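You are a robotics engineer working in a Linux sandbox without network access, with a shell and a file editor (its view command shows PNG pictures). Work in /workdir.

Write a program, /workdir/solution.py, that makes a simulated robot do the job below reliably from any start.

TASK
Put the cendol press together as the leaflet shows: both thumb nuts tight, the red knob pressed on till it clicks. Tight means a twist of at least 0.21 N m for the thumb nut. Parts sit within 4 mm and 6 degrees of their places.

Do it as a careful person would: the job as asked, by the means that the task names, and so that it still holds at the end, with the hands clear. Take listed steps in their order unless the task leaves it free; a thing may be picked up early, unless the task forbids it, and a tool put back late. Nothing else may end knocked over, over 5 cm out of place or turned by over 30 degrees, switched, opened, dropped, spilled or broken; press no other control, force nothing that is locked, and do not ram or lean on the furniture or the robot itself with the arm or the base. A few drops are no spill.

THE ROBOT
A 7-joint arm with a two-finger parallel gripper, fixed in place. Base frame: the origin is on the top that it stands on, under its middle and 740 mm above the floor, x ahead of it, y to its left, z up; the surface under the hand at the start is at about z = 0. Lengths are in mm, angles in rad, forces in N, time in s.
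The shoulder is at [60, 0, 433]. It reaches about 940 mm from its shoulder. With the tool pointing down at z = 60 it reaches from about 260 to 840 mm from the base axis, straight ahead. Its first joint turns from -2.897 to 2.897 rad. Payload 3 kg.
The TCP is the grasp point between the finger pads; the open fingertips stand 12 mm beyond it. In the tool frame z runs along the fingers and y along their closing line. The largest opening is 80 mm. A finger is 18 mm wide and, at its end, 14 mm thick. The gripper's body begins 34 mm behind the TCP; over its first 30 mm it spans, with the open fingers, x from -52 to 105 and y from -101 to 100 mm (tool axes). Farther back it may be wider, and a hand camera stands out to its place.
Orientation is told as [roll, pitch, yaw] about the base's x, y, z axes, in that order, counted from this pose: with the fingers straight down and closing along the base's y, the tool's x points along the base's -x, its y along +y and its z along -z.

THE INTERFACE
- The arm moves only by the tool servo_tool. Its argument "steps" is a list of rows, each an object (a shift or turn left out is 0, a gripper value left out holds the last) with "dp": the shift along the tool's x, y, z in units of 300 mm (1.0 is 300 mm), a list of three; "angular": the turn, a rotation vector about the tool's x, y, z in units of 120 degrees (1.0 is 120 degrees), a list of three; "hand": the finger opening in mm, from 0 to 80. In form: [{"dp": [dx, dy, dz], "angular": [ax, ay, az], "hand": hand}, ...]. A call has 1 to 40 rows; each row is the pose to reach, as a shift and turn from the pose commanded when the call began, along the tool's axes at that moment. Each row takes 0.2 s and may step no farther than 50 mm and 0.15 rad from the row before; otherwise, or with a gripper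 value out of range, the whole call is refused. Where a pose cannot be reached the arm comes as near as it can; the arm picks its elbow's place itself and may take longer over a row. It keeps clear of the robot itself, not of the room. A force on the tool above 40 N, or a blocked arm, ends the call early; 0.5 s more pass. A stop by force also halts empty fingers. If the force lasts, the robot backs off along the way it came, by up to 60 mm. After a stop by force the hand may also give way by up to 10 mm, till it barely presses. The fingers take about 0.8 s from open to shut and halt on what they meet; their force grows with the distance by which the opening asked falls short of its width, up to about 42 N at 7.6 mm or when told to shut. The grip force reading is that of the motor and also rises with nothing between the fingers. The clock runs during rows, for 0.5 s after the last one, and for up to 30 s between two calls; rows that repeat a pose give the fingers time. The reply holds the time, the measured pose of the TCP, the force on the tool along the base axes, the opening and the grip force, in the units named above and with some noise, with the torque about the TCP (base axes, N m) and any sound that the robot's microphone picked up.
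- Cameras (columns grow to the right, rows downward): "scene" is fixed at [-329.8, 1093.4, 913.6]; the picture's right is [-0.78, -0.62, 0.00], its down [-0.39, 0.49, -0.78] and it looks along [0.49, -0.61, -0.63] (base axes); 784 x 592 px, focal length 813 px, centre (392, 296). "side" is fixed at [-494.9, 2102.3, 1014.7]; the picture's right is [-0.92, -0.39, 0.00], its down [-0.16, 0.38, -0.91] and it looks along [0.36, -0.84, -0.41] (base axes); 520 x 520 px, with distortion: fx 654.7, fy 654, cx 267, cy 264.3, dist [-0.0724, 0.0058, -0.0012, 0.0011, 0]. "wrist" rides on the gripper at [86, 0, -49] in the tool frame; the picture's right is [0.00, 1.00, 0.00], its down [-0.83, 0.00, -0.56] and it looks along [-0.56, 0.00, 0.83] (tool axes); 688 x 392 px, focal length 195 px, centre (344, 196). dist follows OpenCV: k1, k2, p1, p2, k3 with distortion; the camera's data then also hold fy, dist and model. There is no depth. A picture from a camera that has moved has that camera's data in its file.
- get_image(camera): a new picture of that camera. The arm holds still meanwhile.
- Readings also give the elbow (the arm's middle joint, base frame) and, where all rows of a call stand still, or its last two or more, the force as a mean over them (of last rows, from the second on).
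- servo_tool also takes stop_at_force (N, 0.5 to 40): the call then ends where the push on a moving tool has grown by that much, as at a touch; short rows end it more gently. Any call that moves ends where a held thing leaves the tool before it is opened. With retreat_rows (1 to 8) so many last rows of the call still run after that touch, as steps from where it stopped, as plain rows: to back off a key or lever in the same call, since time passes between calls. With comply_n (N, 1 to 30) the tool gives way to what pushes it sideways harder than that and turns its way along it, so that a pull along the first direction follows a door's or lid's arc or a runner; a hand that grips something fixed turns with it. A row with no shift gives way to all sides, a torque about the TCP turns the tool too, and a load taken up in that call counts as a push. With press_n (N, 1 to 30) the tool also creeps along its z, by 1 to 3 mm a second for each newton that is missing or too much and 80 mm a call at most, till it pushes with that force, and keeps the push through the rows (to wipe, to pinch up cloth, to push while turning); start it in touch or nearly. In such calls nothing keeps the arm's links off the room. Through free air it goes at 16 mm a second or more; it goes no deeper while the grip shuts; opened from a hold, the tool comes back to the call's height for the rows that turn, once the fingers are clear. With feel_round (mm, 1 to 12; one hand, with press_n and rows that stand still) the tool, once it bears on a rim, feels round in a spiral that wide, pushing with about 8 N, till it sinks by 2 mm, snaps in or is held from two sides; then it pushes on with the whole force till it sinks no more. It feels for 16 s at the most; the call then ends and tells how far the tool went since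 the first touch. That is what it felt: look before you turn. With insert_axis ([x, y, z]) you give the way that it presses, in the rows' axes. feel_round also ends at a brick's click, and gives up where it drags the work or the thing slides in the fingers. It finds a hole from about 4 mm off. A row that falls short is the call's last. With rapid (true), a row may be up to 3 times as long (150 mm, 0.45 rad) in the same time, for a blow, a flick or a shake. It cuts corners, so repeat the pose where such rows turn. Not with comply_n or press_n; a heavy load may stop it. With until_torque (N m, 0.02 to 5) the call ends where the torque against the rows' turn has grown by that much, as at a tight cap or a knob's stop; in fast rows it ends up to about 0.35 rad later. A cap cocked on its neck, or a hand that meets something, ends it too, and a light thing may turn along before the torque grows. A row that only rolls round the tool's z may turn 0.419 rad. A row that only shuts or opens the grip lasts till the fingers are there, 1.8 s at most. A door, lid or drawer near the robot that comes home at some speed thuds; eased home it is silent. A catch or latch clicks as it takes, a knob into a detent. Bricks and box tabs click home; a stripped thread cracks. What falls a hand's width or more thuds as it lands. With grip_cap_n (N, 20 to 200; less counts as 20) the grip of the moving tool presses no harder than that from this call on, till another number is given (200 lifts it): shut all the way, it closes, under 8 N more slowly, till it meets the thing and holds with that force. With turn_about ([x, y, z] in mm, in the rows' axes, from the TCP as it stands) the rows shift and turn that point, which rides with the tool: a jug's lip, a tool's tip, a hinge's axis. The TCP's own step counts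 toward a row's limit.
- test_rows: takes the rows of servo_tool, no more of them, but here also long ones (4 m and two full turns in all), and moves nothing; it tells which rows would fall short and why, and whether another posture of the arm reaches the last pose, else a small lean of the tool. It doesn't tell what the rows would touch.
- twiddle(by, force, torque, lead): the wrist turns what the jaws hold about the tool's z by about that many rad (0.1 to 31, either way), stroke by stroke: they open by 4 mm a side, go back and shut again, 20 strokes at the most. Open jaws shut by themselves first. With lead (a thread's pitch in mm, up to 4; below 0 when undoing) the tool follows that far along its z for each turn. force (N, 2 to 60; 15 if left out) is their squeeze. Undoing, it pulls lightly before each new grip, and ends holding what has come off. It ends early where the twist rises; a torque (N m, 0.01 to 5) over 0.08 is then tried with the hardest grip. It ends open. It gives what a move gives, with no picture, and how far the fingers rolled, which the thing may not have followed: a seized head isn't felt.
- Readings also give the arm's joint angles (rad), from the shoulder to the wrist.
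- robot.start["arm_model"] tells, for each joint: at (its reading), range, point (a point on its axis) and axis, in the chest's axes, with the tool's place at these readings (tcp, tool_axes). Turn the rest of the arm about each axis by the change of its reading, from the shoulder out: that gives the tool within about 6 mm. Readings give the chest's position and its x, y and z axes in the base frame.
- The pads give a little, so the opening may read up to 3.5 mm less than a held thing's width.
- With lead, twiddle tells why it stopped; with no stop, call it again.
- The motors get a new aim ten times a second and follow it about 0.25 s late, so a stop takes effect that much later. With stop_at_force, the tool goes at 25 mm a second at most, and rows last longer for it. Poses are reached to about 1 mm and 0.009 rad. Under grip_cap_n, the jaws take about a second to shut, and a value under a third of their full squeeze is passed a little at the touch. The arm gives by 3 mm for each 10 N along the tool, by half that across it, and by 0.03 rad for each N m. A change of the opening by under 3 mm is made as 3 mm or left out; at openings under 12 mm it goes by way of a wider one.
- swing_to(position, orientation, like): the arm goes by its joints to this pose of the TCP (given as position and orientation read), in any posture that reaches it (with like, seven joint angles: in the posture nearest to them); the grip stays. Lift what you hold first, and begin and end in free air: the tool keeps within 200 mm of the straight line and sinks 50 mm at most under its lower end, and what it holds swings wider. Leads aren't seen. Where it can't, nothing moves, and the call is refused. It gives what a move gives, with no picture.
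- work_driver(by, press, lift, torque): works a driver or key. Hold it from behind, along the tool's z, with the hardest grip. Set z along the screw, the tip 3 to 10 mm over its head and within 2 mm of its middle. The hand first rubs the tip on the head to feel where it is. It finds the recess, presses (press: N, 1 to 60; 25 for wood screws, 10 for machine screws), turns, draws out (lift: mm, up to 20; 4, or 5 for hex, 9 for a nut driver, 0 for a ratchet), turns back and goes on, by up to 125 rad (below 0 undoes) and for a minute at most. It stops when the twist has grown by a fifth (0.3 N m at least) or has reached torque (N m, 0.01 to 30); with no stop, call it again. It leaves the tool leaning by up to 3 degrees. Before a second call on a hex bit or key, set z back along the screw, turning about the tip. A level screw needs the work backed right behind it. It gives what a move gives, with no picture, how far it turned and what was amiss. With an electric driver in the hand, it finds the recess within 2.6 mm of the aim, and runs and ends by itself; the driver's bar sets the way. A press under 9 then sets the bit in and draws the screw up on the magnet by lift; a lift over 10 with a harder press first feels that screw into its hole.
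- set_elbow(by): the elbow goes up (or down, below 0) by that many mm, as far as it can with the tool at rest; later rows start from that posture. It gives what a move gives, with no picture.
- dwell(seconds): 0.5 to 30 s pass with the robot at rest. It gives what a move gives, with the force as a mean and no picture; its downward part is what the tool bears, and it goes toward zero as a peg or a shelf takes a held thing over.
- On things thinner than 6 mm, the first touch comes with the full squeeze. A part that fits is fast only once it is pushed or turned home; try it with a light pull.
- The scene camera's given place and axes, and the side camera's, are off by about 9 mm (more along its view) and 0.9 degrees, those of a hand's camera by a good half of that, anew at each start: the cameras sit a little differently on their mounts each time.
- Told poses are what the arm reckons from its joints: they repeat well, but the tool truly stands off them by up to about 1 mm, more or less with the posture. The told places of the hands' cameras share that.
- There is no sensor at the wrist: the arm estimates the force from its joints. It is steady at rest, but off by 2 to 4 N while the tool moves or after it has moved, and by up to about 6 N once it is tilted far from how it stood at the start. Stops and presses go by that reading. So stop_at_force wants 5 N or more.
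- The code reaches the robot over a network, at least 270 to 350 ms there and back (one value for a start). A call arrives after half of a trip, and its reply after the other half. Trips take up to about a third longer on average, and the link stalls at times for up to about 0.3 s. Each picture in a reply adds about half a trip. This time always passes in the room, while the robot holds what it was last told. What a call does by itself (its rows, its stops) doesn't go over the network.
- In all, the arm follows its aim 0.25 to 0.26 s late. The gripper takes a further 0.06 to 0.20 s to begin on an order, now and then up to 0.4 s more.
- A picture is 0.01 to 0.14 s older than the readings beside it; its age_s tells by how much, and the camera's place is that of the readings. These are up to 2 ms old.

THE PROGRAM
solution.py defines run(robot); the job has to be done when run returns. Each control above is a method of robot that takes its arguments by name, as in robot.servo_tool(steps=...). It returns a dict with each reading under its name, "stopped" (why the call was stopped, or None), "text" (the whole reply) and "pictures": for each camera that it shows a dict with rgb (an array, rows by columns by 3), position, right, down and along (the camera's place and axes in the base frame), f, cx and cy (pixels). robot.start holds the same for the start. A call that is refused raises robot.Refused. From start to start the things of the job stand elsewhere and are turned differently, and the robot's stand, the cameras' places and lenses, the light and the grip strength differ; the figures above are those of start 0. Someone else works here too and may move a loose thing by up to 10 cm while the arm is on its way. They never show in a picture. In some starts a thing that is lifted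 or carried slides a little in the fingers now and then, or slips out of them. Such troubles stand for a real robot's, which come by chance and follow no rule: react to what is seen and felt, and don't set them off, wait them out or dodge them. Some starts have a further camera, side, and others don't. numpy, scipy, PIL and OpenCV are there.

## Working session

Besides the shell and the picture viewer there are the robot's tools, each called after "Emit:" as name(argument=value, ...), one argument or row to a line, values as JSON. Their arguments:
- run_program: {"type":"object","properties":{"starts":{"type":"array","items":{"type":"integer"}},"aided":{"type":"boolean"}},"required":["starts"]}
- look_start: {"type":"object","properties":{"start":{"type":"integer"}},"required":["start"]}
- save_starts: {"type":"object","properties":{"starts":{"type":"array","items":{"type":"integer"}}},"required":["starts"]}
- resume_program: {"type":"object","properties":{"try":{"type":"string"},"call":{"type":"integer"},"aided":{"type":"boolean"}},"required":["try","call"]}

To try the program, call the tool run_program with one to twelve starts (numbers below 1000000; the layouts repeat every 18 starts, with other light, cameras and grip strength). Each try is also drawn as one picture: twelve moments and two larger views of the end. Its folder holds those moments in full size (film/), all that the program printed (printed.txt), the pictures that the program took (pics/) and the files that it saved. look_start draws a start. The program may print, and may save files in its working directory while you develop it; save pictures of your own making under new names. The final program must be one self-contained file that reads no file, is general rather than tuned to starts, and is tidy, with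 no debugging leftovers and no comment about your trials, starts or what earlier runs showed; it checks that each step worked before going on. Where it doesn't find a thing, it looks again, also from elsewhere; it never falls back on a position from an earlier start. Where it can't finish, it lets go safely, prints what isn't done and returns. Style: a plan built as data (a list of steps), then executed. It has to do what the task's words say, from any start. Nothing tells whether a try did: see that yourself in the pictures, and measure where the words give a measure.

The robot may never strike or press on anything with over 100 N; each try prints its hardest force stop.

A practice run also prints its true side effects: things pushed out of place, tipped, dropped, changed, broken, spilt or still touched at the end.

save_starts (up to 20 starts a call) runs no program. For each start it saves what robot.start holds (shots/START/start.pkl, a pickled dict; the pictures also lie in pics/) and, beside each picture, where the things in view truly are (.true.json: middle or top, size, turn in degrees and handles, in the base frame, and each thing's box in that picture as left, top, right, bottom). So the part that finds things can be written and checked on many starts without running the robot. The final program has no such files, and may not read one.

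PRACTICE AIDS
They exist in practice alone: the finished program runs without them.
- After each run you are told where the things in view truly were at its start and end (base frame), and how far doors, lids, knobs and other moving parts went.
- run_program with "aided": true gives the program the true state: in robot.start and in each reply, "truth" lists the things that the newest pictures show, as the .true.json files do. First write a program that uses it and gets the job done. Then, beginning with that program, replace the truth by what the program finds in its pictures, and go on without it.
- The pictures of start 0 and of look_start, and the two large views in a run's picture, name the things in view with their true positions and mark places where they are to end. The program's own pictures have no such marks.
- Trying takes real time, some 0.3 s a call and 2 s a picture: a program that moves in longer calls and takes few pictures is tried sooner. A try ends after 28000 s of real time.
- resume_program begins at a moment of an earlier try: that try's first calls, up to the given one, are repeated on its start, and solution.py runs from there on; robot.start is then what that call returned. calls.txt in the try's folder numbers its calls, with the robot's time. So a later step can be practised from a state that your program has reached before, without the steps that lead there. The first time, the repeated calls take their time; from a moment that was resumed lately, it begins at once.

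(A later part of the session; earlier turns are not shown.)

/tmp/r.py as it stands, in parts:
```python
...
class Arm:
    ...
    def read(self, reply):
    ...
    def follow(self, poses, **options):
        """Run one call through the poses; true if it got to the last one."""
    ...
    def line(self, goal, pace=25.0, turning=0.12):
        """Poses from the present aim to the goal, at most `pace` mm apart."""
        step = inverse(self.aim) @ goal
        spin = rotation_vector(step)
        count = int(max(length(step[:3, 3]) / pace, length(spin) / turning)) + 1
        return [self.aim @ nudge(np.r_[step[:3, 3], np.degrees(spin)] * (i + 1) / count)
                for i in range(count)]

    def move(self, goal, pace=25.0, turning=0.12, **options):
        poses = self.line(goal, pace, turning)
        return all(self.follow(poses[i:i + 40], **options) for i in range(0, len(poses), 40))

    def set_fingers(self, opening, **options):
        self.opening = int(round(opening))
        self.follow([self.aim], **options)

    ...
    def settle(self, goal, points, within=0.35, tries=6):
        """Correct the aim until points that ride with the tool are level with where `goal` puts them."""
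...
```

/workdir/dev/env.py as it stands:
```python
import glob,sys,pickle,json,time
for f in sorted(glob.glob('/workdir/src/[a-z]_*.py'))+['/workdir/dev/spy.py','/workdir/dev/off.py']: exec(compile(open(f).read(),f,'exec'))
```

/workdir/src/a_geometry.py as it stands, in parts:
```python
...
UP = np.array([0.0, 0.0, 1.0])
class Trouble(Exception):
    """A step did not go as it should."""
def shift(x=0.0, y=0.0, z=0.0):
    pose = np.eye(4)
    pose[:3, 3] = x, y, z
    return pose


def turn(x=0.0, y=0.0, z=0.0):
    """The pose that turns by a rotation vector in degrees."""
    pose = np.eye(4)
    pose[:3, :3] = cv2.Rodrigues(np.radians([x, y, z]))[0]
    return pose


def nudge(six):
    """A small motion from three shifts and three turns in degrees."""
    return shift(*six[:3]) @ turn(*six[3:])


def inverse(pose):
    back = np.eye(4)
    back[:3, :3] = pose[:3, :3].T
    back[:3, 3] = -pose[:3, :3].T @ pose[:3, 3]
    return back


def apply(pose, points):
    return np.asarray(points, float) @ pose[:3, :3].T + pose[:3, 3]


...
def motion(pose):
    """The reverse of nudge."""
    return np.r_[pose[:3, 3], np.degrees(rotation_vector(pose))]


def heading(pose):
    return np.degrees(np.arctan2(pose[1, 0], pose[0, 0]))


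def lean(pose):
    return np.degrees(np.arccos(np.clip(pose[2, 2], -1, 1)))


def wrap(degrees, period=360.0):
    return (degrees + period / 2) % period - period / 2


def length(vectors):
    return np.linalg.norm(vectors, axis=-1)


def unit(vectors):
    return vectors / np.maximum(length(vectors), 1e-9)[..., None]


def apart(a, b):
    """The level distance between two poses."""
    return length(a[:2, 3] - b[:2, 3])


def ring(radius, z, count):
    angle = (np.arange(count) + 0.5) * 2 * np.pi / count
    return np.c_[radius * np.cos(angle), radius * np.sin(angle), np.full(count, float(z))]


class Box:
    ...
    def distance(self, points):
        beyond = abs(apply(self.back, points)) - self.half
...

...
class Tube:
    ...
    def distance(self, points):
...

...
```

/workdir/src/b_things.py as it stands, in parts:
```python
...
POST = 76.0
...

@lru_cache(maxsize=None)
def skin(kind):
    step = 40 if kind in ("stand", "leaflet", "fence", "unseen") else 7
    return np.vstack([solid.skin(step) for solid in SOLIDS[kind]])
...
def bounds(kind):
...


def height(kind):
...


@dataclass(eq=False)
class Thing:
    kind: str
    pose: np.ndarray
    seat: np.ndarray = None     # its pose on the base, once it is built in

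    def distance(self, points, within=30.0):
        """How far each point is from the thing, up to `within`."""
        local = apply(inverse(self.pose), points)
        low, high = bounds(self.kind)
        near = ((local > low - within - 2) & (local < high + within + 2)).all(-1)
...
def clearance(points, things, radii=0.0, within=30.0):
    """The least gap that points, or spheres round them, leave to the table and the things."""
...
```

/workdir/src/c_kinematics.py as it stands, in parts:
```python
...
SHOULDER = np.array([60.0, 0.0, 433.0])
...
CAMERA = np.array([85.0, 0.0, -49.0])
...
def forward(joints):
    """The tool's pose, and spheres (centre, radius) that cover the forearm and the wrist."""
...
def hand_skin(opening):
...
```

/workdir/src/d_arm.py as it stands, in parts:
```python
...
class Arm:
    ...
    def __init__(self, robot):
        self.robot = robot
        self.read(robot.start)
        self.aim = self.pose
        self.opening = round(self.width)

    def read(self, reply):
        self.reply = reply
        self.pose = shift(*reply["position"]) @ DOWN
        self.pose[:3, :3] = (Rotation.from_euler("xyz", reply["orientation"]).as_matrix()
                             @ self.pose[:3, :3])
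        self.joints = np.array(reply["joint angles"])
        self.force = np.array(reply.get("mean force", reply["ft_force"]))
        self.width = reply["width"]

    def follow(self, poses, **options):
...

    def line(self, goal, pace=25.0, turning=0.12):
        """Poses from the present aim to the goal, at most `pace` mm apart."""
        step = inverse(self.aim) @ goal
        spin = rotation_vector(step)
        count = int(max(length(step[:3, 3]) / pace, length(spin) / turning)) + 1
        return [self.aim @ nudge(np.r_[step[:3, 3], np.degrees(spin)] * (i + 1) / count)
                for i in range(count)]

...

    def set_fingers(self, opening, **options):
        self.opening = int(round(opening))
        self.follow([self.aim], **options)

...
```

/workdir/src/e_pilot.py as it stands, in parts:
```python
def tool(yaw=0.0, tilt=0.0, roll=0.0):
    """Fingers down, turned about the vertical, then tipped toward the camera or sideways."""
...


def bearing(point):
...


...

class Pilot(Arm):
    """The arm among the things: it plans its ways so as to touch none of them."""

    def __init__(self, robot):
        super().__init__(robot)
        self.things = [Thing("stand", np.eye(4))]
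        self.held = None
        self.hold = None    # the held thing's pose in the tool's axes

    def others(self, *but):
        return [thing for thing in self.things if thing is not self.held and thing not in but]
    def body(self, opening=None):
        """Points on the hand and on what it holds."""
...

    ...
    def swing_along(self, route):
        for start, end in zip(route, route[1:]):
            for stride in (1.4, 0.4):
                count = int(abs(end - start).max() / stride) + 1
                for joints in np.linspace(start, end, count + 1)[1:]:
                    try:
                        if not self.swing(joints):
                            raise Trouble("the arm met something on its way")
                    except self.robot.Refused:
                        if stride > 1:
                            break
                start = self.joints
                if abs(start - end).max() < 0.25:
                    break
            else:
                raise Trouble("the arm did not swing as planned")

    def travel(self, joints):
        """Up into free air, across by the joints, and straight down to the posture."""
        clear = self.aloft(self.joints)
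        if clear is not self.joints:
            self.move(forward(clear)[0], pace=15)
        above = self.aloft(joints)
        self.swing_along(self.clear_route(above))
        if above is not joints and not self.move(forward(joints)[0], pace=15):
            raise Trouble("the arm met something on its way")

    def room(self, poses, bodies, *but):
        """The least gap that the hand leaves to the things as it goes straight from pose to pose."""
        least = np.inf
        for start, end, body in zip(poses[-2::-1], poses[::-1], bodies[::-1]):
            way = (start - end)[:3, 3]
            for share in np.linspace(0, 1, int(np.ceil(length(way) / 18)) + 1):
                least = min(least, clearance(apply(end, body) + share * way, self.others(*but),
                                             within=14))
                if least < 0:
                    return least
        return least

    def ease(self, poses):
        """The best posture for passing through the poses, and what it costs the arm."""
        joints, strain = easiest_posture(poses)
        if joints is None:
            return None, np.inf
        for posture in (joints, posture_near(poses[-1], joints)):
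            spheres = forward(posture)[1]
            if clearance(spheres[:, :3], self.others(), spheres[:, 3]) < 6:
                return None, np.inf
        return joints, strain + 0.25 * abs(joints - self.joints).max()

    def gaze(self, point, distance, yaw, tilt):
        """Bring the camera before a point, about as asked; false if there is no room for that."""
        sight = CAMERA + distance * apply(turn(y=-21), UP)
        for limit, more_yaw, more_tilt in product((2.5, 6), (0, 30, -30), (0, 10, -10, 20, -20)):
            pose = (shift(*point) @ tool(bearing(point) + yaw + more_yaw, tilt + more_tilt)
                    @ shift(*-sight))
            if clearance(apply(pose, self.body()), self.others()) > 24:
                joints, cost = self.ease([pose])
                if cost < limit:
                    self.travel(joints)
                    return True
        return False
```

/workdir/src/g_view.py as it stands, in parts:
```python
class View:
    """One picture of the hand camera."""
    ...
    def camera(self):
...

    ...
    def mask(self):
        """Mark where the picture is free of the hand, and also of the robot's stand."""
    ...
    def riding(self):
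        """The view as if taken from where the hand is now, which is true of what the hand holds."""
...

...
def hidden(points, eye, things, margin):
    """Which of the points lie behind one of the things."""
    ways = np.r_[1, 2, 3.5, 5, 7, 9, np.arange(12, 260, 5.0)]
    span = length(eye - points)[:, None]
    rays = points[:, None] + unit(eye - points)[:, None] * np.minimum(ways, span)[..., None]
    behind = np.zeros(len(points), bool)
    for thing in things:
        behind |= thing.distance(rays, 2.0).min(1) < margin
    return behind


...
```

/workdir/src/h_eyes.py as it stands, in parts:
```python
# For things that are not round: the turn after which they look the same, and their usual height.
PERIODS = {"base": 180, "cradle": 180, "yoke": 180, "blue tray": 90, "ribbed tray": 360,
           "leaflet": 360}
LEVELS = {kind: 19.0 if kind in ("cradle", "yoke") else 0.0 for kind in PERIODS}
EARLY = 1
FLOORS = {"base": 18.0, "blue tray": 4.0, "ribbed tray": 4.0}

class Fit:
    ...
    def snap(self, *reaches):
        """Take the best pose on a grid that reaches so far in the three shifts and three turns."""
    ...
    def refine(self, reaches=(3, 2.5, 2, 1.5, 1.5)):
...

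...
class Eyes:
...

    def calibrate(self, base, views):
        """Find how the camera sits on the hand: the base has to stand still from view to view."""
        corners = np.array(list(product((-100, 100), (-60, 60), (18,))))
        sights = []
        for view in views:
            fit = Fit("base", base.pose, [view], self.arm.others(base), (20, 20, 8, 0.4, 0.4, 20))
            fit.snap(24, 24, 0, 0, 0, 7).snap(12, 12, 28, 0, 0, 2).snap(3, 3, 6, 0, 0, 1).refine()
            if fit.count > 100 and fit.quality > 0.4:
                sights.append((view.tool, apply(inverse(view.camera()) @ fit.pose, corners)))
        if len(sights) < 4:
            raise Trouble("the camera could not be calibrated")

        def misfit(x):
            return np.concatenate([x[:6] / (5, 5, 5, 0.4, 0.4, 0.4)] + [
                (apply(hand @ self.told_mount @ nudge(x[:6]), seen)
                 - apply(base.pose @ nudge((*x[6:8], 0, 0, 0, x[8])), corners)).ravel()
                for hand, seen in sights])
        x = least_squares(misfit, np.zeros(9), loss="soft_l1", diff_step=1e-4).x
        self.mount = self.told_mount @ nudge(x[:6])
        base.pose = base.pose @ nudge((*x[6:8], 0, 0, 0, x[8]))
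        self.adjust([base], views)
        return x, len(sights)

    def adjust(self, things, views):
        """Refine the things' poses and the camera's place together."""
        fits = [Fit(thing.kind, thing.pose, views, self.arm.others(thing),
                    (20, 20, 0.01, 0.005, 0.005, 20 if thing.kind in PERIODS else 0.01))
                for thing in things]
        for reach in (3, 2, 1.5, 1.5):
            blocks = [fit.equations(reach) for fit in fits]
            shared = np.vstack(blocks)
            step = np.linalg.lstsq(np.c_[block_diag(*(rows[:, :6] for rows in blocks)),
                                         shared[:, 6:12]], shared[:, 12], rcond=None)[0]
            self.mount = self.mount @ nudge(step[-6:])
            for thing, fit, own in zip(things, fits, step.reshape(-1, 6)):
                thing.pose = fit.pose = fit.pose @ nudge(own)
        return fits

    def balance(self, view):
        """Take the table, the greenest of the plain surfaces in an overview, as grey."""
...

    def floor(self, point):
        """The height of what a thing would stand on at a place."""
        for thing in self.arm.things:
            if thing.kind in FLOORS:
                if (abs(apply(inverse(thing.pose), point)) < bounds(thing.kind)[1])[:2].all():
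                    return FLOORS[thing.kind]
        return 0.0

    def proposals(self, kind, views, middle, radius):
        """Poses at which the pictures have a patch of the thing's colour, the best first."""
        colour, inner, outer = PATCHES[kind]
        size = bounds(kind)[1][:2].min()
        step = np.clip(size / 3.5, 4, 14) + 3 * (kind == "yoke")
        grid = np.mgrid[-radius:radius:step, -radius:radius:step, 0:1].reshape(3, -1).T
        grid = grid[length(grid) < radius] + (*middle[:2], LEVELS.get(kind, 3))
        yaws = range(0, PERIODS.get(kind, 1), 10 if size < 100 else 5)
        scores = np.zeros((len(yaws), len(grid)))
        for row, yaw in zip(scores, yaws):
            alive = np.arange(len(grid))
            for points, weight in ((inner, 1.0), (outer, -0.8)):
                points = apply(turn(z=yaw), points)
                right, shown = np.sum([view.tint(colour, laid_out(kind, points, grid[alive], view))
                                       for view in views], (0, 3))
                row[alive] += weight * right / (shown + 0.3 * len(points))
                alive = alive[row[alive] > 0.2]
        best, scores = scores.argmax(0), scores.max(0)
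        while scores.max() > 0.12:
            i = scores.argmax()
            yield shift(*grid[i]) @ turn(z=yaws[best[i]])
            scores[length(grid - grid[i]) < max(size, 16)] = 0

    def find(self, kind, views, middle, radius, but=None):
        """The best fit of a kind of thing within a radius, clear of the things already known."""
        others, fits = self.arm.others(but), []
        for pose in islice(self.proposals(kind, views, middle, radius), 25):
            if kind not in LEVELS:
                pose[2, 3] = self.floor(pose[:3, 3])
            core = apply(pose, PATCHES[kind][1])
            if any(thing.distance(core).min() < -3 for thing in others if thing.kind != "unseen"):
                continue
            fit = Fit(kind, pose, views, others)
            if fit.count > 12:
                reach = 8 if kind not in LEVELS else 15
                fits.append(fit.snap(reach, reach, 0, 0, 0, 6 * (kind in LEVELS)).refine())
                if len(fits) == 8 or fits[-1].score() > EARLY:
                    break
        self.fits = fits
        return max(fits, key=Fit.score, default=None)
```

```bash
cd /workdir && cat > dev/sub.py <<'E'
def sub(f,a,b,n=1):
    f=f if '/' in f else [g for g in __import__('glob').glob('/workdir/src/'+f+'_*.py')][0]
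    s=open(f).read(); assert s.count(a)>=1,(f,a); open(f,'w').write(s.replace(a,b) if n==0 else s.replace(a,b,n))
def block(f,a,b,new):
    f=f if '/' in f else [g for g in __import__('glob').glob('/workdir/src/'+f+'_*.py')][0]
    s=open(f).read(); i=s.index(a); j=s.index(b,i+1) if b else len(s); open(f,'w').write(s[:i]+new+s[j:])
E
python3 - <<'E'
exec(open('/workdir/dev/sub.py').read())
sub('a','''def ring(radius''','''def between(start, end, pace, turning):
    """Even steps from one pose to another, of at most `pace` mm and `turning` degrees."""
    step = motion(inverse(start) @ end)
    count = int(max(length(step[:3]) / pace, length(step[3:]) / turning)) + 1
    return [start @ nudge(step * (i + 1) / count) for i in range(count)]


def at_height(pose, z):
    return shift(z=z - pose[2, 3]) @ pose


def ring(radius''')
block('d','    def line(','    def set_fingers','''    def move(self, goal, pace=25.0, turning=7.0, **options):
        """Go straight to a pose; true if nothing stopped the arm."""
        poses = between(self.aim, goal, pace, turning)
        return all(self.follow(poses[i:i + 40], **options) for i in range(0, len(poses), 40))

    def go(self, goal, pace=15.0, **options):
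        """Go straight to a pose where nothing should be in the way."""
        if not self.move(goal, pace, **options):
            raise Trouble("the arm was stopped on its way")

''')
sub('d','''        self.robot = robot
''','''        self.robot = robot
        self.heard = ""
''')
sub('d','''        self.width = reply["width"]
''','''        self.twist = reply["moment"][2]
        self.width = reply["width"]
        self.heard += str(reply.get("heard") or "")
''')
sub('e','''class Pilot(Arm):''','''@dataclass
class Way:
    """Poses that the hand passes through, from free air down to its work."""
    cost: float
    poses: list
    opening: int
    joints: np.ndarray = None   # the posture to begin in


class Pilot(Arm):''')
sub('e','''        self.hold = None    # the held thing's pose in the tool's axes
''','''        self.hold = None    # the held thing's pose in the tool's axes
        self.tried = []     # poses at which the hand has worked without success
''')
sub('e','''        if above is not joints and not self.move(forward(joints)[0], pace=15):
            raise Trouble("the arm met something on its way")
''','''        if above is not joints:
            self.go(forward(joints)[0])
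''')
sub('e','raise Trouble("the arm met something on its way")','raise Trouble("the arm was stopped on its way")')
block('e','    def room(','    def ease(','''    def room(self, poses, body, *but):
        """The least gap that a body leaves to the things as it goes straight from pose to pose."""
        least, things = np.inf, self.others(*but)
        for start, end in zip(poses[-1:] + poses[::-1], poses[::-1]):
            for pose in between(start, end, 20, 8):
                least = min(least, clearance(apply(pose, body), things, within=14))
                if least < 0:
                    return least
        return least

''')
sub('e','''    def gaze(''','''    def choose(self, ways, *but):
        """The way that leaves the hand most room and costs the arm least, or None."""
        def crowding(poses, opening):
            room = self.room(poses, hand_skin(opening), *but)
            return 8 / room if room > 1 else np.inf

        def bound(way):
            steps = (motion(inverse(pose) @ way.poses[-1]) for pose in self.tried)
            return (way.cost + crowding(way.poses[-1:], way.opening)
                    + sum(length(step) < 20 for step in steps))
        best, least = None, np.inf
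        for cost, way in sorted(((bound(way), way) for way in ways), key=lambda pair: pair[0]):
            if cost >= least:
                break
            way.joints, strain = self.ease(way.poses)
            if cost + strain < least:
                cost += crowding(way.poses, way.opening) - crowding(way.poses[-1:], way.opening)
                if cost + strain < least:
                    best, least = way, cost + strain
        return best

    def gaze(''')
sub('h','''EARLY = 1
''','''SURE = 0.5      # the score from which a fit counts as the thing
GONE = 0.25     # the score under which a thing is taken to have left its place
''')
sub('h','''        self.adjust([base], views)
        return x, len(sights)
''','''        self.adjust([base], views)
''')
sub('h','''                thing.pose = fit.pose = fit.pose @ nudge(own)
        return fits
''','''                thing.pose = fit.pose = fit.pose @ nudge(own)
        for view in views:
            view.mask()
''')
sub('h','''    def calibrate(''','''    def look(self):
        return View(self.arm.robot.get_image(camera="wrist")["pictures"]["wrist"], self)

    def calibrate(''')
block('h','    def floor(','    def proposals','''    def resting(self, kind, pose):
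        """The pose at the height at which a thing would rest there."""
        supports = [thing for thing in self.arm.things if thing.kind in FLOORS]
        if kind in LONG:
            keel = apply(at_height(pose, 0.5), np.linspace((-85, 0, 0), (85, 0, 0), 60))
            levels = [z for z in (0, 4, 14) if clearance(keel + z * UP, supports) > 0] + [19]
        else:
            levels = [FLOORS[thing.kind] for thing in supports if kind not in PERIODS and all(
                abs(inverse(thing.pose) @ pose)[:2, 3] < bounds(thing.kind)[1][:2])] + [0]
        return at_height(pose, levels[0])

''')
block('h','    def find(',None,'''    def find(self, kind, views, middle, radius, but=None):
        """The best fit of a kind of thing within a radius, clear of the things already known."""
        others, fits = [thing for thing in self.arm.others(but) if thing.kind not in UNREAL], []
        for pose in islice(self.proposals(kind, views, middle, radius), 25):
            pose = self.resting(kind, pose)
            core = apply(pose, PATCHES[kind][1])
            if any(thing.distance(core).min() < -3 for thing in others if "tray" not in thing.kind):
                continue
            fit = Fit(kind, pose, views, others)
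            if fit.count > 12:
                reach = 15 if kind in PERIODS else 8
                fits.append(fit.snap(reach, reach, 0, 0, 0, 6 * (kind in PERIODS)).refine())
                if len(fits) == 8 or fits[-1].score() > SURE + 0.1:
                    break
        self.fits = fits  # DEV
        return max(fits, key=Fit.score, default=None)
''')
sub('h','''LEVELS = {kind: 19.0 if kind in ("cradle", "yoke") else 0.0 for kind in PERIODS}
''','''LONG = ("cradle", "yoke")
''')
sub('h','# For things that are not round: the turn after which they look the same, and their usual height.','# For things that are not round: the turn after which they look the same.')
sub('h','LEVELS.get(kind, 3))','14 if kind in LONG else 2)')
sub('b','''@lru_cache(maxsize=None)
def skin(kind):
    step = 40 if kind in ("stand", "leaflet", "fence", "unseen") else 7''','''UNREAL = ("fence", "unseen")    # space that the arm keeps out of, though nothing shows there


@lru_cache(maxsize=None)
def skin(kind):
    step = 40 if kind in ("stand", "leaflet") + UNREAL else 7''')
sub('b','''}


UNREAL''','''}
UNREAL''')
sub('g','''    for thing in things:
        behind |=''','''    for thing in things:
        if thing.kind not in UNREAL:
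            behind |=''')
E
cat > src/i_scout.py <<'E'
# -------------------------------------------------------------------- keeping track of the things
# A gaze is the camera's distance, and the hand's turn and tilt in degrees.

CALIBRATION_GAZES = [(310, -80, 5), (320, -40, 40), (290, 0, 15), (320, 40, 40), (310, 80, 5)]
SEARCH_GAZES = [(300, -45, 10), (300, 0, 32), (300, 45, 10)]
TRAYS = {"blue tray": ("bowl", "sieve", "knob", "lid", "plunger", "barrel"),
         "ribbed tray": ("yoke", "cradle", "spacer", "spacer", "nut", "nut")}


class Scout(Eyes):
    """Leads the camera about, and keeps the arm's model of the table true."""

    def __init__(self, arm):
        super().__init__(arm)
        self.base = None
        self.unmoved = set()    # things that were missed in a picture, yet found in their places

    def tour(self, point, gazes):
        return [self.look() for gaze in gazes if self.arm.gaze(point * (1, 1, 0) + 15 * UP, *gaze)]

    def overview(self, direction, yaw=0.0):
        return self.tour(SHOULDER + apply(turn(z=direction), (330, 0, 0)), [(410, yaw, 10)])

    def sight(self, kind, views, middle):
        """Add one of the large things, looking farther and farther round until it shows."""
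        for aside in (0, -40, 40, -80, 80, -120, 120):
            direction = bearing(middle) + aside
            views += self.overview(direction) if aside else []
            spot = SHOULDER + apply(turn(z=aside), middle - SHOULDER)
            fit = self.find(kind, views[-3:], spot, 420)
            if fit and fit.score() > GONE + 0.1:
                self.arm.things.append(Thing(kind, fit.pose))
                return self.arm.things[-1]
        raise Trouble(f"the {kind} is nowhere to be seen")

    def survey(self):
        """Find everything on the table, and calibrate the camera on the way."""
        arm, scene = self.arm, self.arm.robot.start["pictures"]["scene"]
        arm.move(at_height(arm.aim, max(arm.aim[2, 3], 335)))
        arm.things[1:] = [Thing("unseen", np.eye(4))]
        watched = scene["position"] - scene["along"] * scene["position"][2] / scene["along"][2]
        views = self.overview(bearing(watched)) or [self.look()]
        self.balance(views[0])
        self.base = self.sight("base", views, apply(views[0].camera(), 150 * UP))
        middle = self.base.pose[:3, 3]
        for aside in (-20, 20):
            views += self.overview(bearing(middle) + aside, -aside)
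        leaflet, *trays = (self.sight(kind, views, middle) for kind in ("leaflet", *TRAYS))
        arm.things[1] = Thing("fence", leaflet.pose @ shift(y=97))
        views += self.tour(middle, CALIBRATION_GAZES)
        for _ in range(2):
            self.calibrate(self.base, views)
        for thing in (leaflet, *trays):
            self.seek(thing, views, 130, GONE + 0.1)
        for tray in trays:
            near = self.tour(tray.pose[:3, 3], SEARCH_GAZES)
            for kind in TRAYS[tray.kind]:
                arm.things.append(self.seek(Thing(kind, tray.pose), near))
            views += near
        self.adjust([thing for thing in arm.things if thing.kind in PATCHES], views)

    def seek(self, thing, views=None, radius=280, sure=SURE):
        """Find a thing round its last place: in the views, else by looking there and elsewhere."""
        last = thing.pose[:3, 3]
        spots = [last] + sorted((other.pose[:3, 3] for other in self.arm.things
                                 if other.kind in FLOORS), key=lambda spot: length(spot - last))
        for spot, seen in [(last, views)] * bool(views) + [(spot, None) for spot in spots]:
            seen = seen or self.tour(spot, SEARCH_GAZES)
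            fit = self.find(thing.kind, seen, spot, radius, thing) if seen else None
            NOTE("seek", thing.kind, fit and fit.score(), fit and fit.pose[:3, 3])  # DEV
            if fit and fit.score() > sure:
                self.put(thing, fit.pose)
                return thing
        raise Trouble(f"the {thing.kind} is nowhere to be seen")

    def put(self, thing, pose):
        """Note a thing's new pose; what is built on the base goes with it."""
        period = PERIODS.get(thing.kind, 360)
        thing.pose = pose @ turn(z=period * round((heading(thing.pose) - heading(pose)) / period))
        for part in self.arm.things:
            if part.seat is not None:
                part.pose = self.base.pose @ part.seat

    def track(self, thing, views):
        """Follow a thing in new views; false if they show that it has left its place."""
        fit = Fit(thing.kind, thing.pose, views, self.arm.others(thing))
        if fit.count < 20:
            return True
        score = fit.snap(4, 4, 0, 0, 0, 2 * (thing.kind in PERIODS)).refine().score()
        NOTE("track", thing.kind, fit.count, round(score, 2), motion(inverse(thing.pose) @ fit.pose))  # DEV
        if score > SURE and apart(fit.pose, thing.pose) > 2:
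            self.put(thing, at_height(fit.pose, thing.pose[2, 3]))
        return score > GONE

    def review(self, views, near):
        """Check the loose things near one of them, and seek the missing; true if none was."""
        gone = [thing for thing in self.arm.others()
                if thing.kind in PATCHES and thing.seat is None and thing not in self.unmoved
                and apart(thing.pose, near.pose) < 230 and not self.track(thing, views)]
        for thing in gone:
            before = thing.pose
            if apart(self.seek(thing).pose, before) < 5:
                self.unmoved.add(thing)
        return not gone

    def pinpoint(self, thing, views, *but):
        """A thing's pose in close views. Its height is left free, so that errors of the camera's
        place shift it just as they shift the part in the hand."""
        spin = 2 if thing.kind in PERIODS else 0
        fit = Fit(thing.kind, thing.pose, views, self.arm.others(thing, *but),
                  (2, 2, 1.5, 0.1, 0.1, spin + 0.01))
        fit.snap(2.5, 2.5, 0, 0, 0, spin).refine()
        NOTE("pinpoint", thing.kind, fit.count, round(fit.quality, 2), motion(inverse(thing.pose) @ fit.pose), "err", ERR(thing.kind, fit.pose))  # DEV
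        return fit.pose if fit.quality > GONE else thing.pose

    def gauge(self, views, play):
        """Find how the held thing sits in the fingers; gives how far it has slid."""
        arm = self.arm
        start = (arm.held.kind, arm.pose @ arm.hold, [view.riding() for view in views], [])
        fit = Fit(*start, play, inverse(arm.hold)).refine()
        slid = Fit(*start, np.maximum(play, (3, 0, 3, 0, 4, 0)), inverse(arm.hold))
        slid.snap(8, 0, 8, 0, 12, 0).snap(2, 2, 2, 0, 3, 0).refine()
        NOTE("gauge", arm.held.kind, fit.count, round(fit.quality, 2), round(slid.quality, 2), motion(inverse(arm.pose) @ fit.pose @ inverse(arm.hold)), motion(inverse(arm.pose) @ slid.pose @ inverse(arm.hold)), "err", ERR(arm.held.kind, fit.pose))  # DEV
        if slid.quality > fit.quality + 0.05:
            fit = slid
        if fit.quality > GONE:
            arm.hold = inverse(arm.pose) @ fit.pose


E
cat > src/j_parts.py <<'E'
# ------------------------------------------------------------------------ how the parts are held

@dataclass
class Handling:
    grips: list         # poses of the tool in the part's axes, the best first
    opening: int        # of the fingers on their way to the part
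    width: float        # what they read when they hold it
    play: tuple = (2, 1, 0.3, 0.5, 1.5, 0.5)    # how it may settle in them, in the tool's axes

    @property
    def inside(self):
        return self.opening < self.width

    @property
    def gripping(self):
        return self.width + 14 if self.inside else 0

    @property
    def released(self):
        return min(self.opening, round(self.width + 12))


def grips(z, *tilts):
    return [shift(z=z) @ tool(0, tilt) for tilt in tilts]


HANDLING = {
    "bowl": Handling([shift(0, side * 49.5, 38) @ tool(0, 0, side * 13) for side in (1, -1)],
                     24, 4.5, (2, 2, 2, 3, 3, 2)),
    "cradle": Handling([shift(z=7) @ tool(yaw) for yaw in (30, -30, 45, -45, 15, -15, 65, -65)],
                       4, 16.5, (2, 1, 0.3, 1, 1.5, 2)),
    "spacer": Handling(grips(71, 15, 0, 30, -15), 40, 18.3),
    "sieve": Handling(grips(21.5, 0, 20, -20), 76, 58),
    "barrel": Handling(grips(53, 0, 20, -20), 70, 48),
    "plunger": Handling(grips(128, 20, 0, -20), 34, 8.1),
    "lid": Handling([shift(2, 0, 17.5) @ tool(0, 42), shift(1.5, 0, 26.3) @ tool(0, 42),
                     shift(-2, 0, 17.5) @ tool(0, -42)], 70, 52.5, (2, 1, 1, 1, 2, 1)),
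    "yoke": Handling([shift(22, 0, 9) @ tool(0, 20), shift(37, 0, 9) @ tool(),
                      shift(37, 0, 9) @ tool(180)], 50, 27.6, (2, 1, 0.5, 1, 2, 1.5)),
    "nut": Handling(grips(17, 0), 44, 28.8),
    "knob": Handling(grips(24, 15, 0, 30), 60, 39.1),
}


def spins(kind):
    """The turns under which a part is the same."""
    return [turn(z=yaw) for yaw in range(0, 360, PERIODS.get(kind, 10))]


def holes(kind):
    """The points under a part that have to meet their counterparts."""
    return np.array([(-POST, 0, 0), (POST, 0, 0)] if kind in LONG else [(0, 0, 0)], float)


def way_down(cost, pose, opening, aside=0.0):
    """From above all loose things down to a pose, at the last slanting toward the robot if asked."""
    standoff = shift(*(aside * unit(pose[:3, 3] * (1, 1, 0)) + 65 * UP)) @ pose
    high = at_height(standoff, max(standoff[2, 3] + 40, 190))
    return Way(cost + aside / 30, [high, standoff, shift(z=15) @ pose, pose], opening)


E
cat > src/k_fitter.py <<'E'
# ------------------------------------------------------------------------------------- the work

TOUCH = 13          # N that end a descent
SNUG = 0.4          # N m that end a stroke at a nut
TIGHT = 0.3         # N m that a nut has to bear, with a margin over the 0.21 asked for
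THREAD = 8.0        # mm that a nut goes down its thread


class Fitter:
    """Takes the parts and builds them into the press."""

    def __init__(self, robot):
        self.arm = Pilot(robot)
        self.scout = Scout(self.arm)

    def seat(self, step):
        return self.scout.base.pose @ shift(step.x, 0, step.z)

    def built(self, kind):
        return next(thing for thing in self.arm.things if thing.kind == kind)

    # Taking a part

    def ways_to_seat(self, step, hold):
        """Ways down to a step's seat for a hand that holds the part so."""
        top = max(thing.pose[2, 3] + height(thing.kind) for thing in self.arm.things
                  if thing.seat is not None or thing is self.scout.base)
        for spin in spins(step.kind):
            pose = self.seat(step) @ spin @ inverse(hold)
            yield Way(0, [shift(z=top + 14 - step.z) @ pose, pose], HANDLING[step.kind].released)

    def way_to_grip(self, part, step):
        arm, handling = self.arm, HANDLING[part.kind]
        usable = [grip for grip in handling.grips
                  if arm.choose(self.ways_to_seat(step, inverse(grip)), part)]
        for opening, aside in product((handling.opening, handling.released), (0, 45)):
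            way = arm.choose((way_down(rank / 2, part.pose @ spin @ grip, opening, aside)
                              for rank, grip in enumerate(usable) for spin in spins(part.kind)), part)
            if way:
                return way
        return None

    def approach(self, part, way):
        """Follow a way down to a part; gives the views on it, or none if something had moved."""
        arm, scout, views = self.arm, self.scout, []
        poses = [inverse(part.pose) @ pose for pose in way.poses]
        arm.travel(way.joints)
        arm.set_fingers(way.opening)
        for pose in poses[:2]:
            arm.go(part.pose @ pose)
            views.append(scout.look())
            if not scout.review(views[-1:], part):
                return []
        part.pose = at_height(scout.pinpoint(part, views), part.pose[2, 3])
        arm.tried.append(way.poses[-1])
        self.way_out = [part.pose @ pose for pose in poses[-2:0:-1]]
        arm.go(part.pose @ poses[-2], 5, stop_at_force=10)
        arm.go(part.pose @ poses[-1], 3, stop_at_force=9)
        return views + [scout.look()]

    def withdraw(self):
        """Leave by the way that the hand came."""
        while self.way_out:
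            self.arm.move(self.way_out.pop(0), 8)

    def draw_out(self, part):
        """Hook the fingers behind a bar that lies too near the stand, and slide it toward free room."""
        arm, tray = self.arm, self.built("ribbed tray").pose
        bar = inverse(tray) @ part.pose
        bar = bar @ turn(z=180 * (abs(heading(bar)) > 90))
        way = arm.choose(
            way_down(abs(x) / 10 + abs(yaw) / 10, tray @ bar @ shift(x, -22, 19.5) @ tool(90 + yaw, 60),
                     60 if abs(x) < 30 else 0, 40)
            for x, yaw in [(0, 0), (-15, 0), (15, 0), *product((-80, -65, 65, 80), (0, -20, 20))])
        if not way:
            raise Trouble(f"the hand has no room at the {part.kind}")
        hook = inverse(tray @ bar) @ way.poses[-1]
        if self.approach(part, way):
            if way.opening:
                end = tray @ shift(np.clip(bar[0, 3], -10, 10), -4, bar[2, 3]) @ hook
            else:
                end = tray @ shift(y=50) @ bar @ hook
            arm.move(end, 4, 2, stop_at_force=12)
            self.way_out = [shift(z=80) @ arm.aim]
            self.withdraw()
            self.scout.seek(part)

    def take(self, part, step):
        arm, handling = self.arm, HANDLING[part.kind]
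        for _ in range(8):
            way = self.way_to_grip(part, step)
            if not way and part.kind == "yoke":
                self.draw_out(part)
            elif not way:
                raise Trouble(f"the hand has no room at the {part.kind}")
            elif views := self.approach(part, way):
                break
        else:
            raise Trouble(f"the hand did not get to the {part.kind}")
        seen = self.scout.pinpoint(part, views)
        arm.settle(at_height(seen, part.pose[2, 3]) @ inverse(part.pose) @ arm.aim, [(0, 0, 0)], 1)
        arm.set_fingers(handling.gripping)
        arm.held, arm.hold = part, inverse(arm.pose) @ seen
        self.check_hold([self.scout.look()])
        self.withdraw()
        self.check_hold([self.scout.look()])

    def holding(self):
        return bool(self.arm.held) and abs(self.arm.width - HANDLING[self.arm.held.kind].width) < 3.5

    def check_hold(self, views):
        if not self.holding():
            raise Trouble(f"the fingers do not hold the {self.arm.held.kind}")
        self.scout.gauge(views, HANDLING[self.arm.held.kind].play)

    # Bringing it to its seat

    def carry(self, step):
        """Bring the held part over its seat; gives views of the press from either side of it."""
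        arm, scout = self.arm, self.scout
        for _ in range(3):
            way = arm.choose(self.ways_to_seat(step, arm.hold))
            if not way:
                break
            above, views = way.poses[0], []
            arm.travel(way.joints)
            ahead = unit((apply(above, CAMERA) - above[:3, 3]) * (1, 1, 0))
            for side in (-35, 35):
                pose = shift(*(side * np.cross(UP, ahead) - 35 * ahead + 10 * UP)) @ above
                if arm.room([arm.aim, pose, above], arm.body()) > 6:
                    arm.move(pose, 15)
                views.append(scout.look())
            self.check_hold(views)
            if scout.base in scout.unmoved or scout.track(scout.base, views):
                scout.put(scout.base, at_height(scout.pinpoint(scout.base, views), 0))
                arm.go(above)
                arm.tried.append(way.poses[-1])
                return views
            scout.review(views, scout.base)
        raise Trouble(f"the {step.kind} could not be brought over its place")

    def target(self, step, guide, level, views):
        """Where the held part has to be to pass onto its guide, as the views show it."""
        scout, base = self.scout, self.scout.base

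        def centre(thing, *but):
            return apply(scout.pinpoint(thing, views, *but), (level - thing.pose[2, 3]) * UP)
        yaw = heading(self.arm.aim @ self.arm.hold)
        if guide == "post" or step.kind in LONG:
            tips = [centre(Thing("post", base.pose @ shift(step.x + x)), base)
                    for x in holes(step.kind)[:, 0]]
            if step.kind in LONG:
                yaw += wrap(np.degrees(np.arctan2(*(tips[1] - tips[0])[1::-1])) - yaw, 180)
        middle = np.mean(tips, 0) if guide == "post" else centre(self.built(guide))
        return shift(*middle[:2], level) @ turn(z=yaw)

    def foot(self):
        """The height of the held part's underside, at its higher end."""
        return apply(self.arm.pose @ self.arm.hold, holes(self.arm.held.kind))[:, 2].max()

    def lower(self, level, pace):
        """Lower the held part to a level, or until it bears on something."""
        arm = self.arm
        drop = (arm.aim @ arm.hold)[2, 3] - level
        return arm.move(shift(z=-drop) @ arm.aim, pace, stop_at_force=TOUCH)

    def hover(self, pose):
        arm = self.arm
        goal = shift(z=4) @ pose @ inverse(arm.hold)
        arm.go(goal, 4, stop_at_force=TOUCH)
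        arm.settle(goal, apply(arm.hold, holes(arm.held.kind)))

    def thread(self, step, guide, level, views):
        """Pass the held part onto or into its guide, whose top is at a level."""
        arm, scout = self.arm, self.scout
        self.hover(self.target(step, guide, level, views))
        for offset in [(0, 0, 0)] * 2 + list(ring(1.0, 0, 6)):
            close = [scout.look()]
            self.check_hold(close)
            self.hover(shift(*offset) @ self.target(step, guide, level, views + close))
            self.lower(level - 5.5, 1)
            self.check_hold([scout.look()])
            NOTE("gate", step.kind, guide, offset, round(self.foot() - level, 1), arm.force)  # DEV
            if self.foot() < level - 2.7:
                return
            arm.go(shift(z=level + 4 - self.foot()) @ arm.pose, 4)
        raise Trouble(f"the {step.kind} does not pass the {guide}")

    # Finishing it there

    def let_go(self):
        arm = self.arm
        arm.held.pose = arm.pose @ arm.hold
        arm.move(at_height(arm.aim, arm.pose[2, 3]))
        arm.set_fingers(HANDLING[arm.held.kind].released)
        arm.held = None

    def set_down(self, step):
        if self.foot() > step.z + 10:
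            self.lower(step.z + 6, 2)
        self.lower(step.z - 3, 1)
        NOTE("down", step.kind, round(self.foot() - step.z, 1), self.arm.force)  # DEV
        if self.foot() > step.z + 2.5:
            raise Trouble(f"the {step.kind} sticks above its seat")
        self.let_go()

    def screw_tight(self, step):
        """Turn the nut down stroke by stroke, within the sweep that leaves the hand room."""
        arm, handling = self.arm, HANDLING["nut"]
        axis = shift(*self.seat(step)[:3, 3]) @ handling.grips[0]
        axis[:2, 3] = (arm.pose @ arm.hold)[:2, 3]
        self.let_go()
        sweeps = (Way((55 - half) / 8, [axis @ turn(z=yaw + end) for end in (-half, 0, half)], 41)
                  for yaw in range(0, 360, 5) for half in (55, 45, 35, 25))
        raise NotImplementedError

    def press_home(self, step):
        arm = self.arm
        arm.heard, rest = "", arm.force[2]
        while "snap" not in arm.heard and arm.force[2] - rest < 28 and self.foot() > step.z - 3:
            arm.follow([shift(z=-1) @ arm.aim] * 3)
        self.let_go()
        if "snap" not in arm.heard:
            raise Trouble("the knob did not click")

    def inspect(self, part, step):
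        """Lift the hand off a part, and see that it sits in its place."""
        arm, scout, views = self.arm, self.scout, []
        for _ in range(2):
            arm.go(shift(z=30) @ arm.aim, 8)
            views.append(scout.look())
        fit = Fit(part.kind, part.pose, views, arm.others(part), (2, 2, 2, 2, 2, 2)).refine()
        off = inverse(self.seat(step)) @ fit.pose
        NOTE("inspect", part.kind, fit.count, round(fit.quality, 2), off[:3, 3], round(lean(off), 1), "err", ERR(part.kind, fit.pose))  # DEV
        if fit.quality < GONE or length(off[:3, 3]) > 4 or lean(off) > 6:
            raise Trouble(f"the {part.kind} does not sit in its place")
        part.seat = shift(step.x + off[0, 3], off[1, 3], step.z) @ turn(z=heading(off))

    def build(self, step):
        arm = self.arm
        arm.tried, self.scout.unmoved, self.way_out = [], set(), []
        part = min((thing for thing in arm.things if thing.kind == step.kind and thing.seat is None),
                   key=lambda thing: apart(thing.pose, self.seat(step)))
        self.take(part, step)
        views = self.carry(step)
        for guide, level in step.guides:
            self.thread(step, guide, level, views)
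        step.finish(self, step)
        self.inspect(part, step)


E
```

```text
(no output)
```

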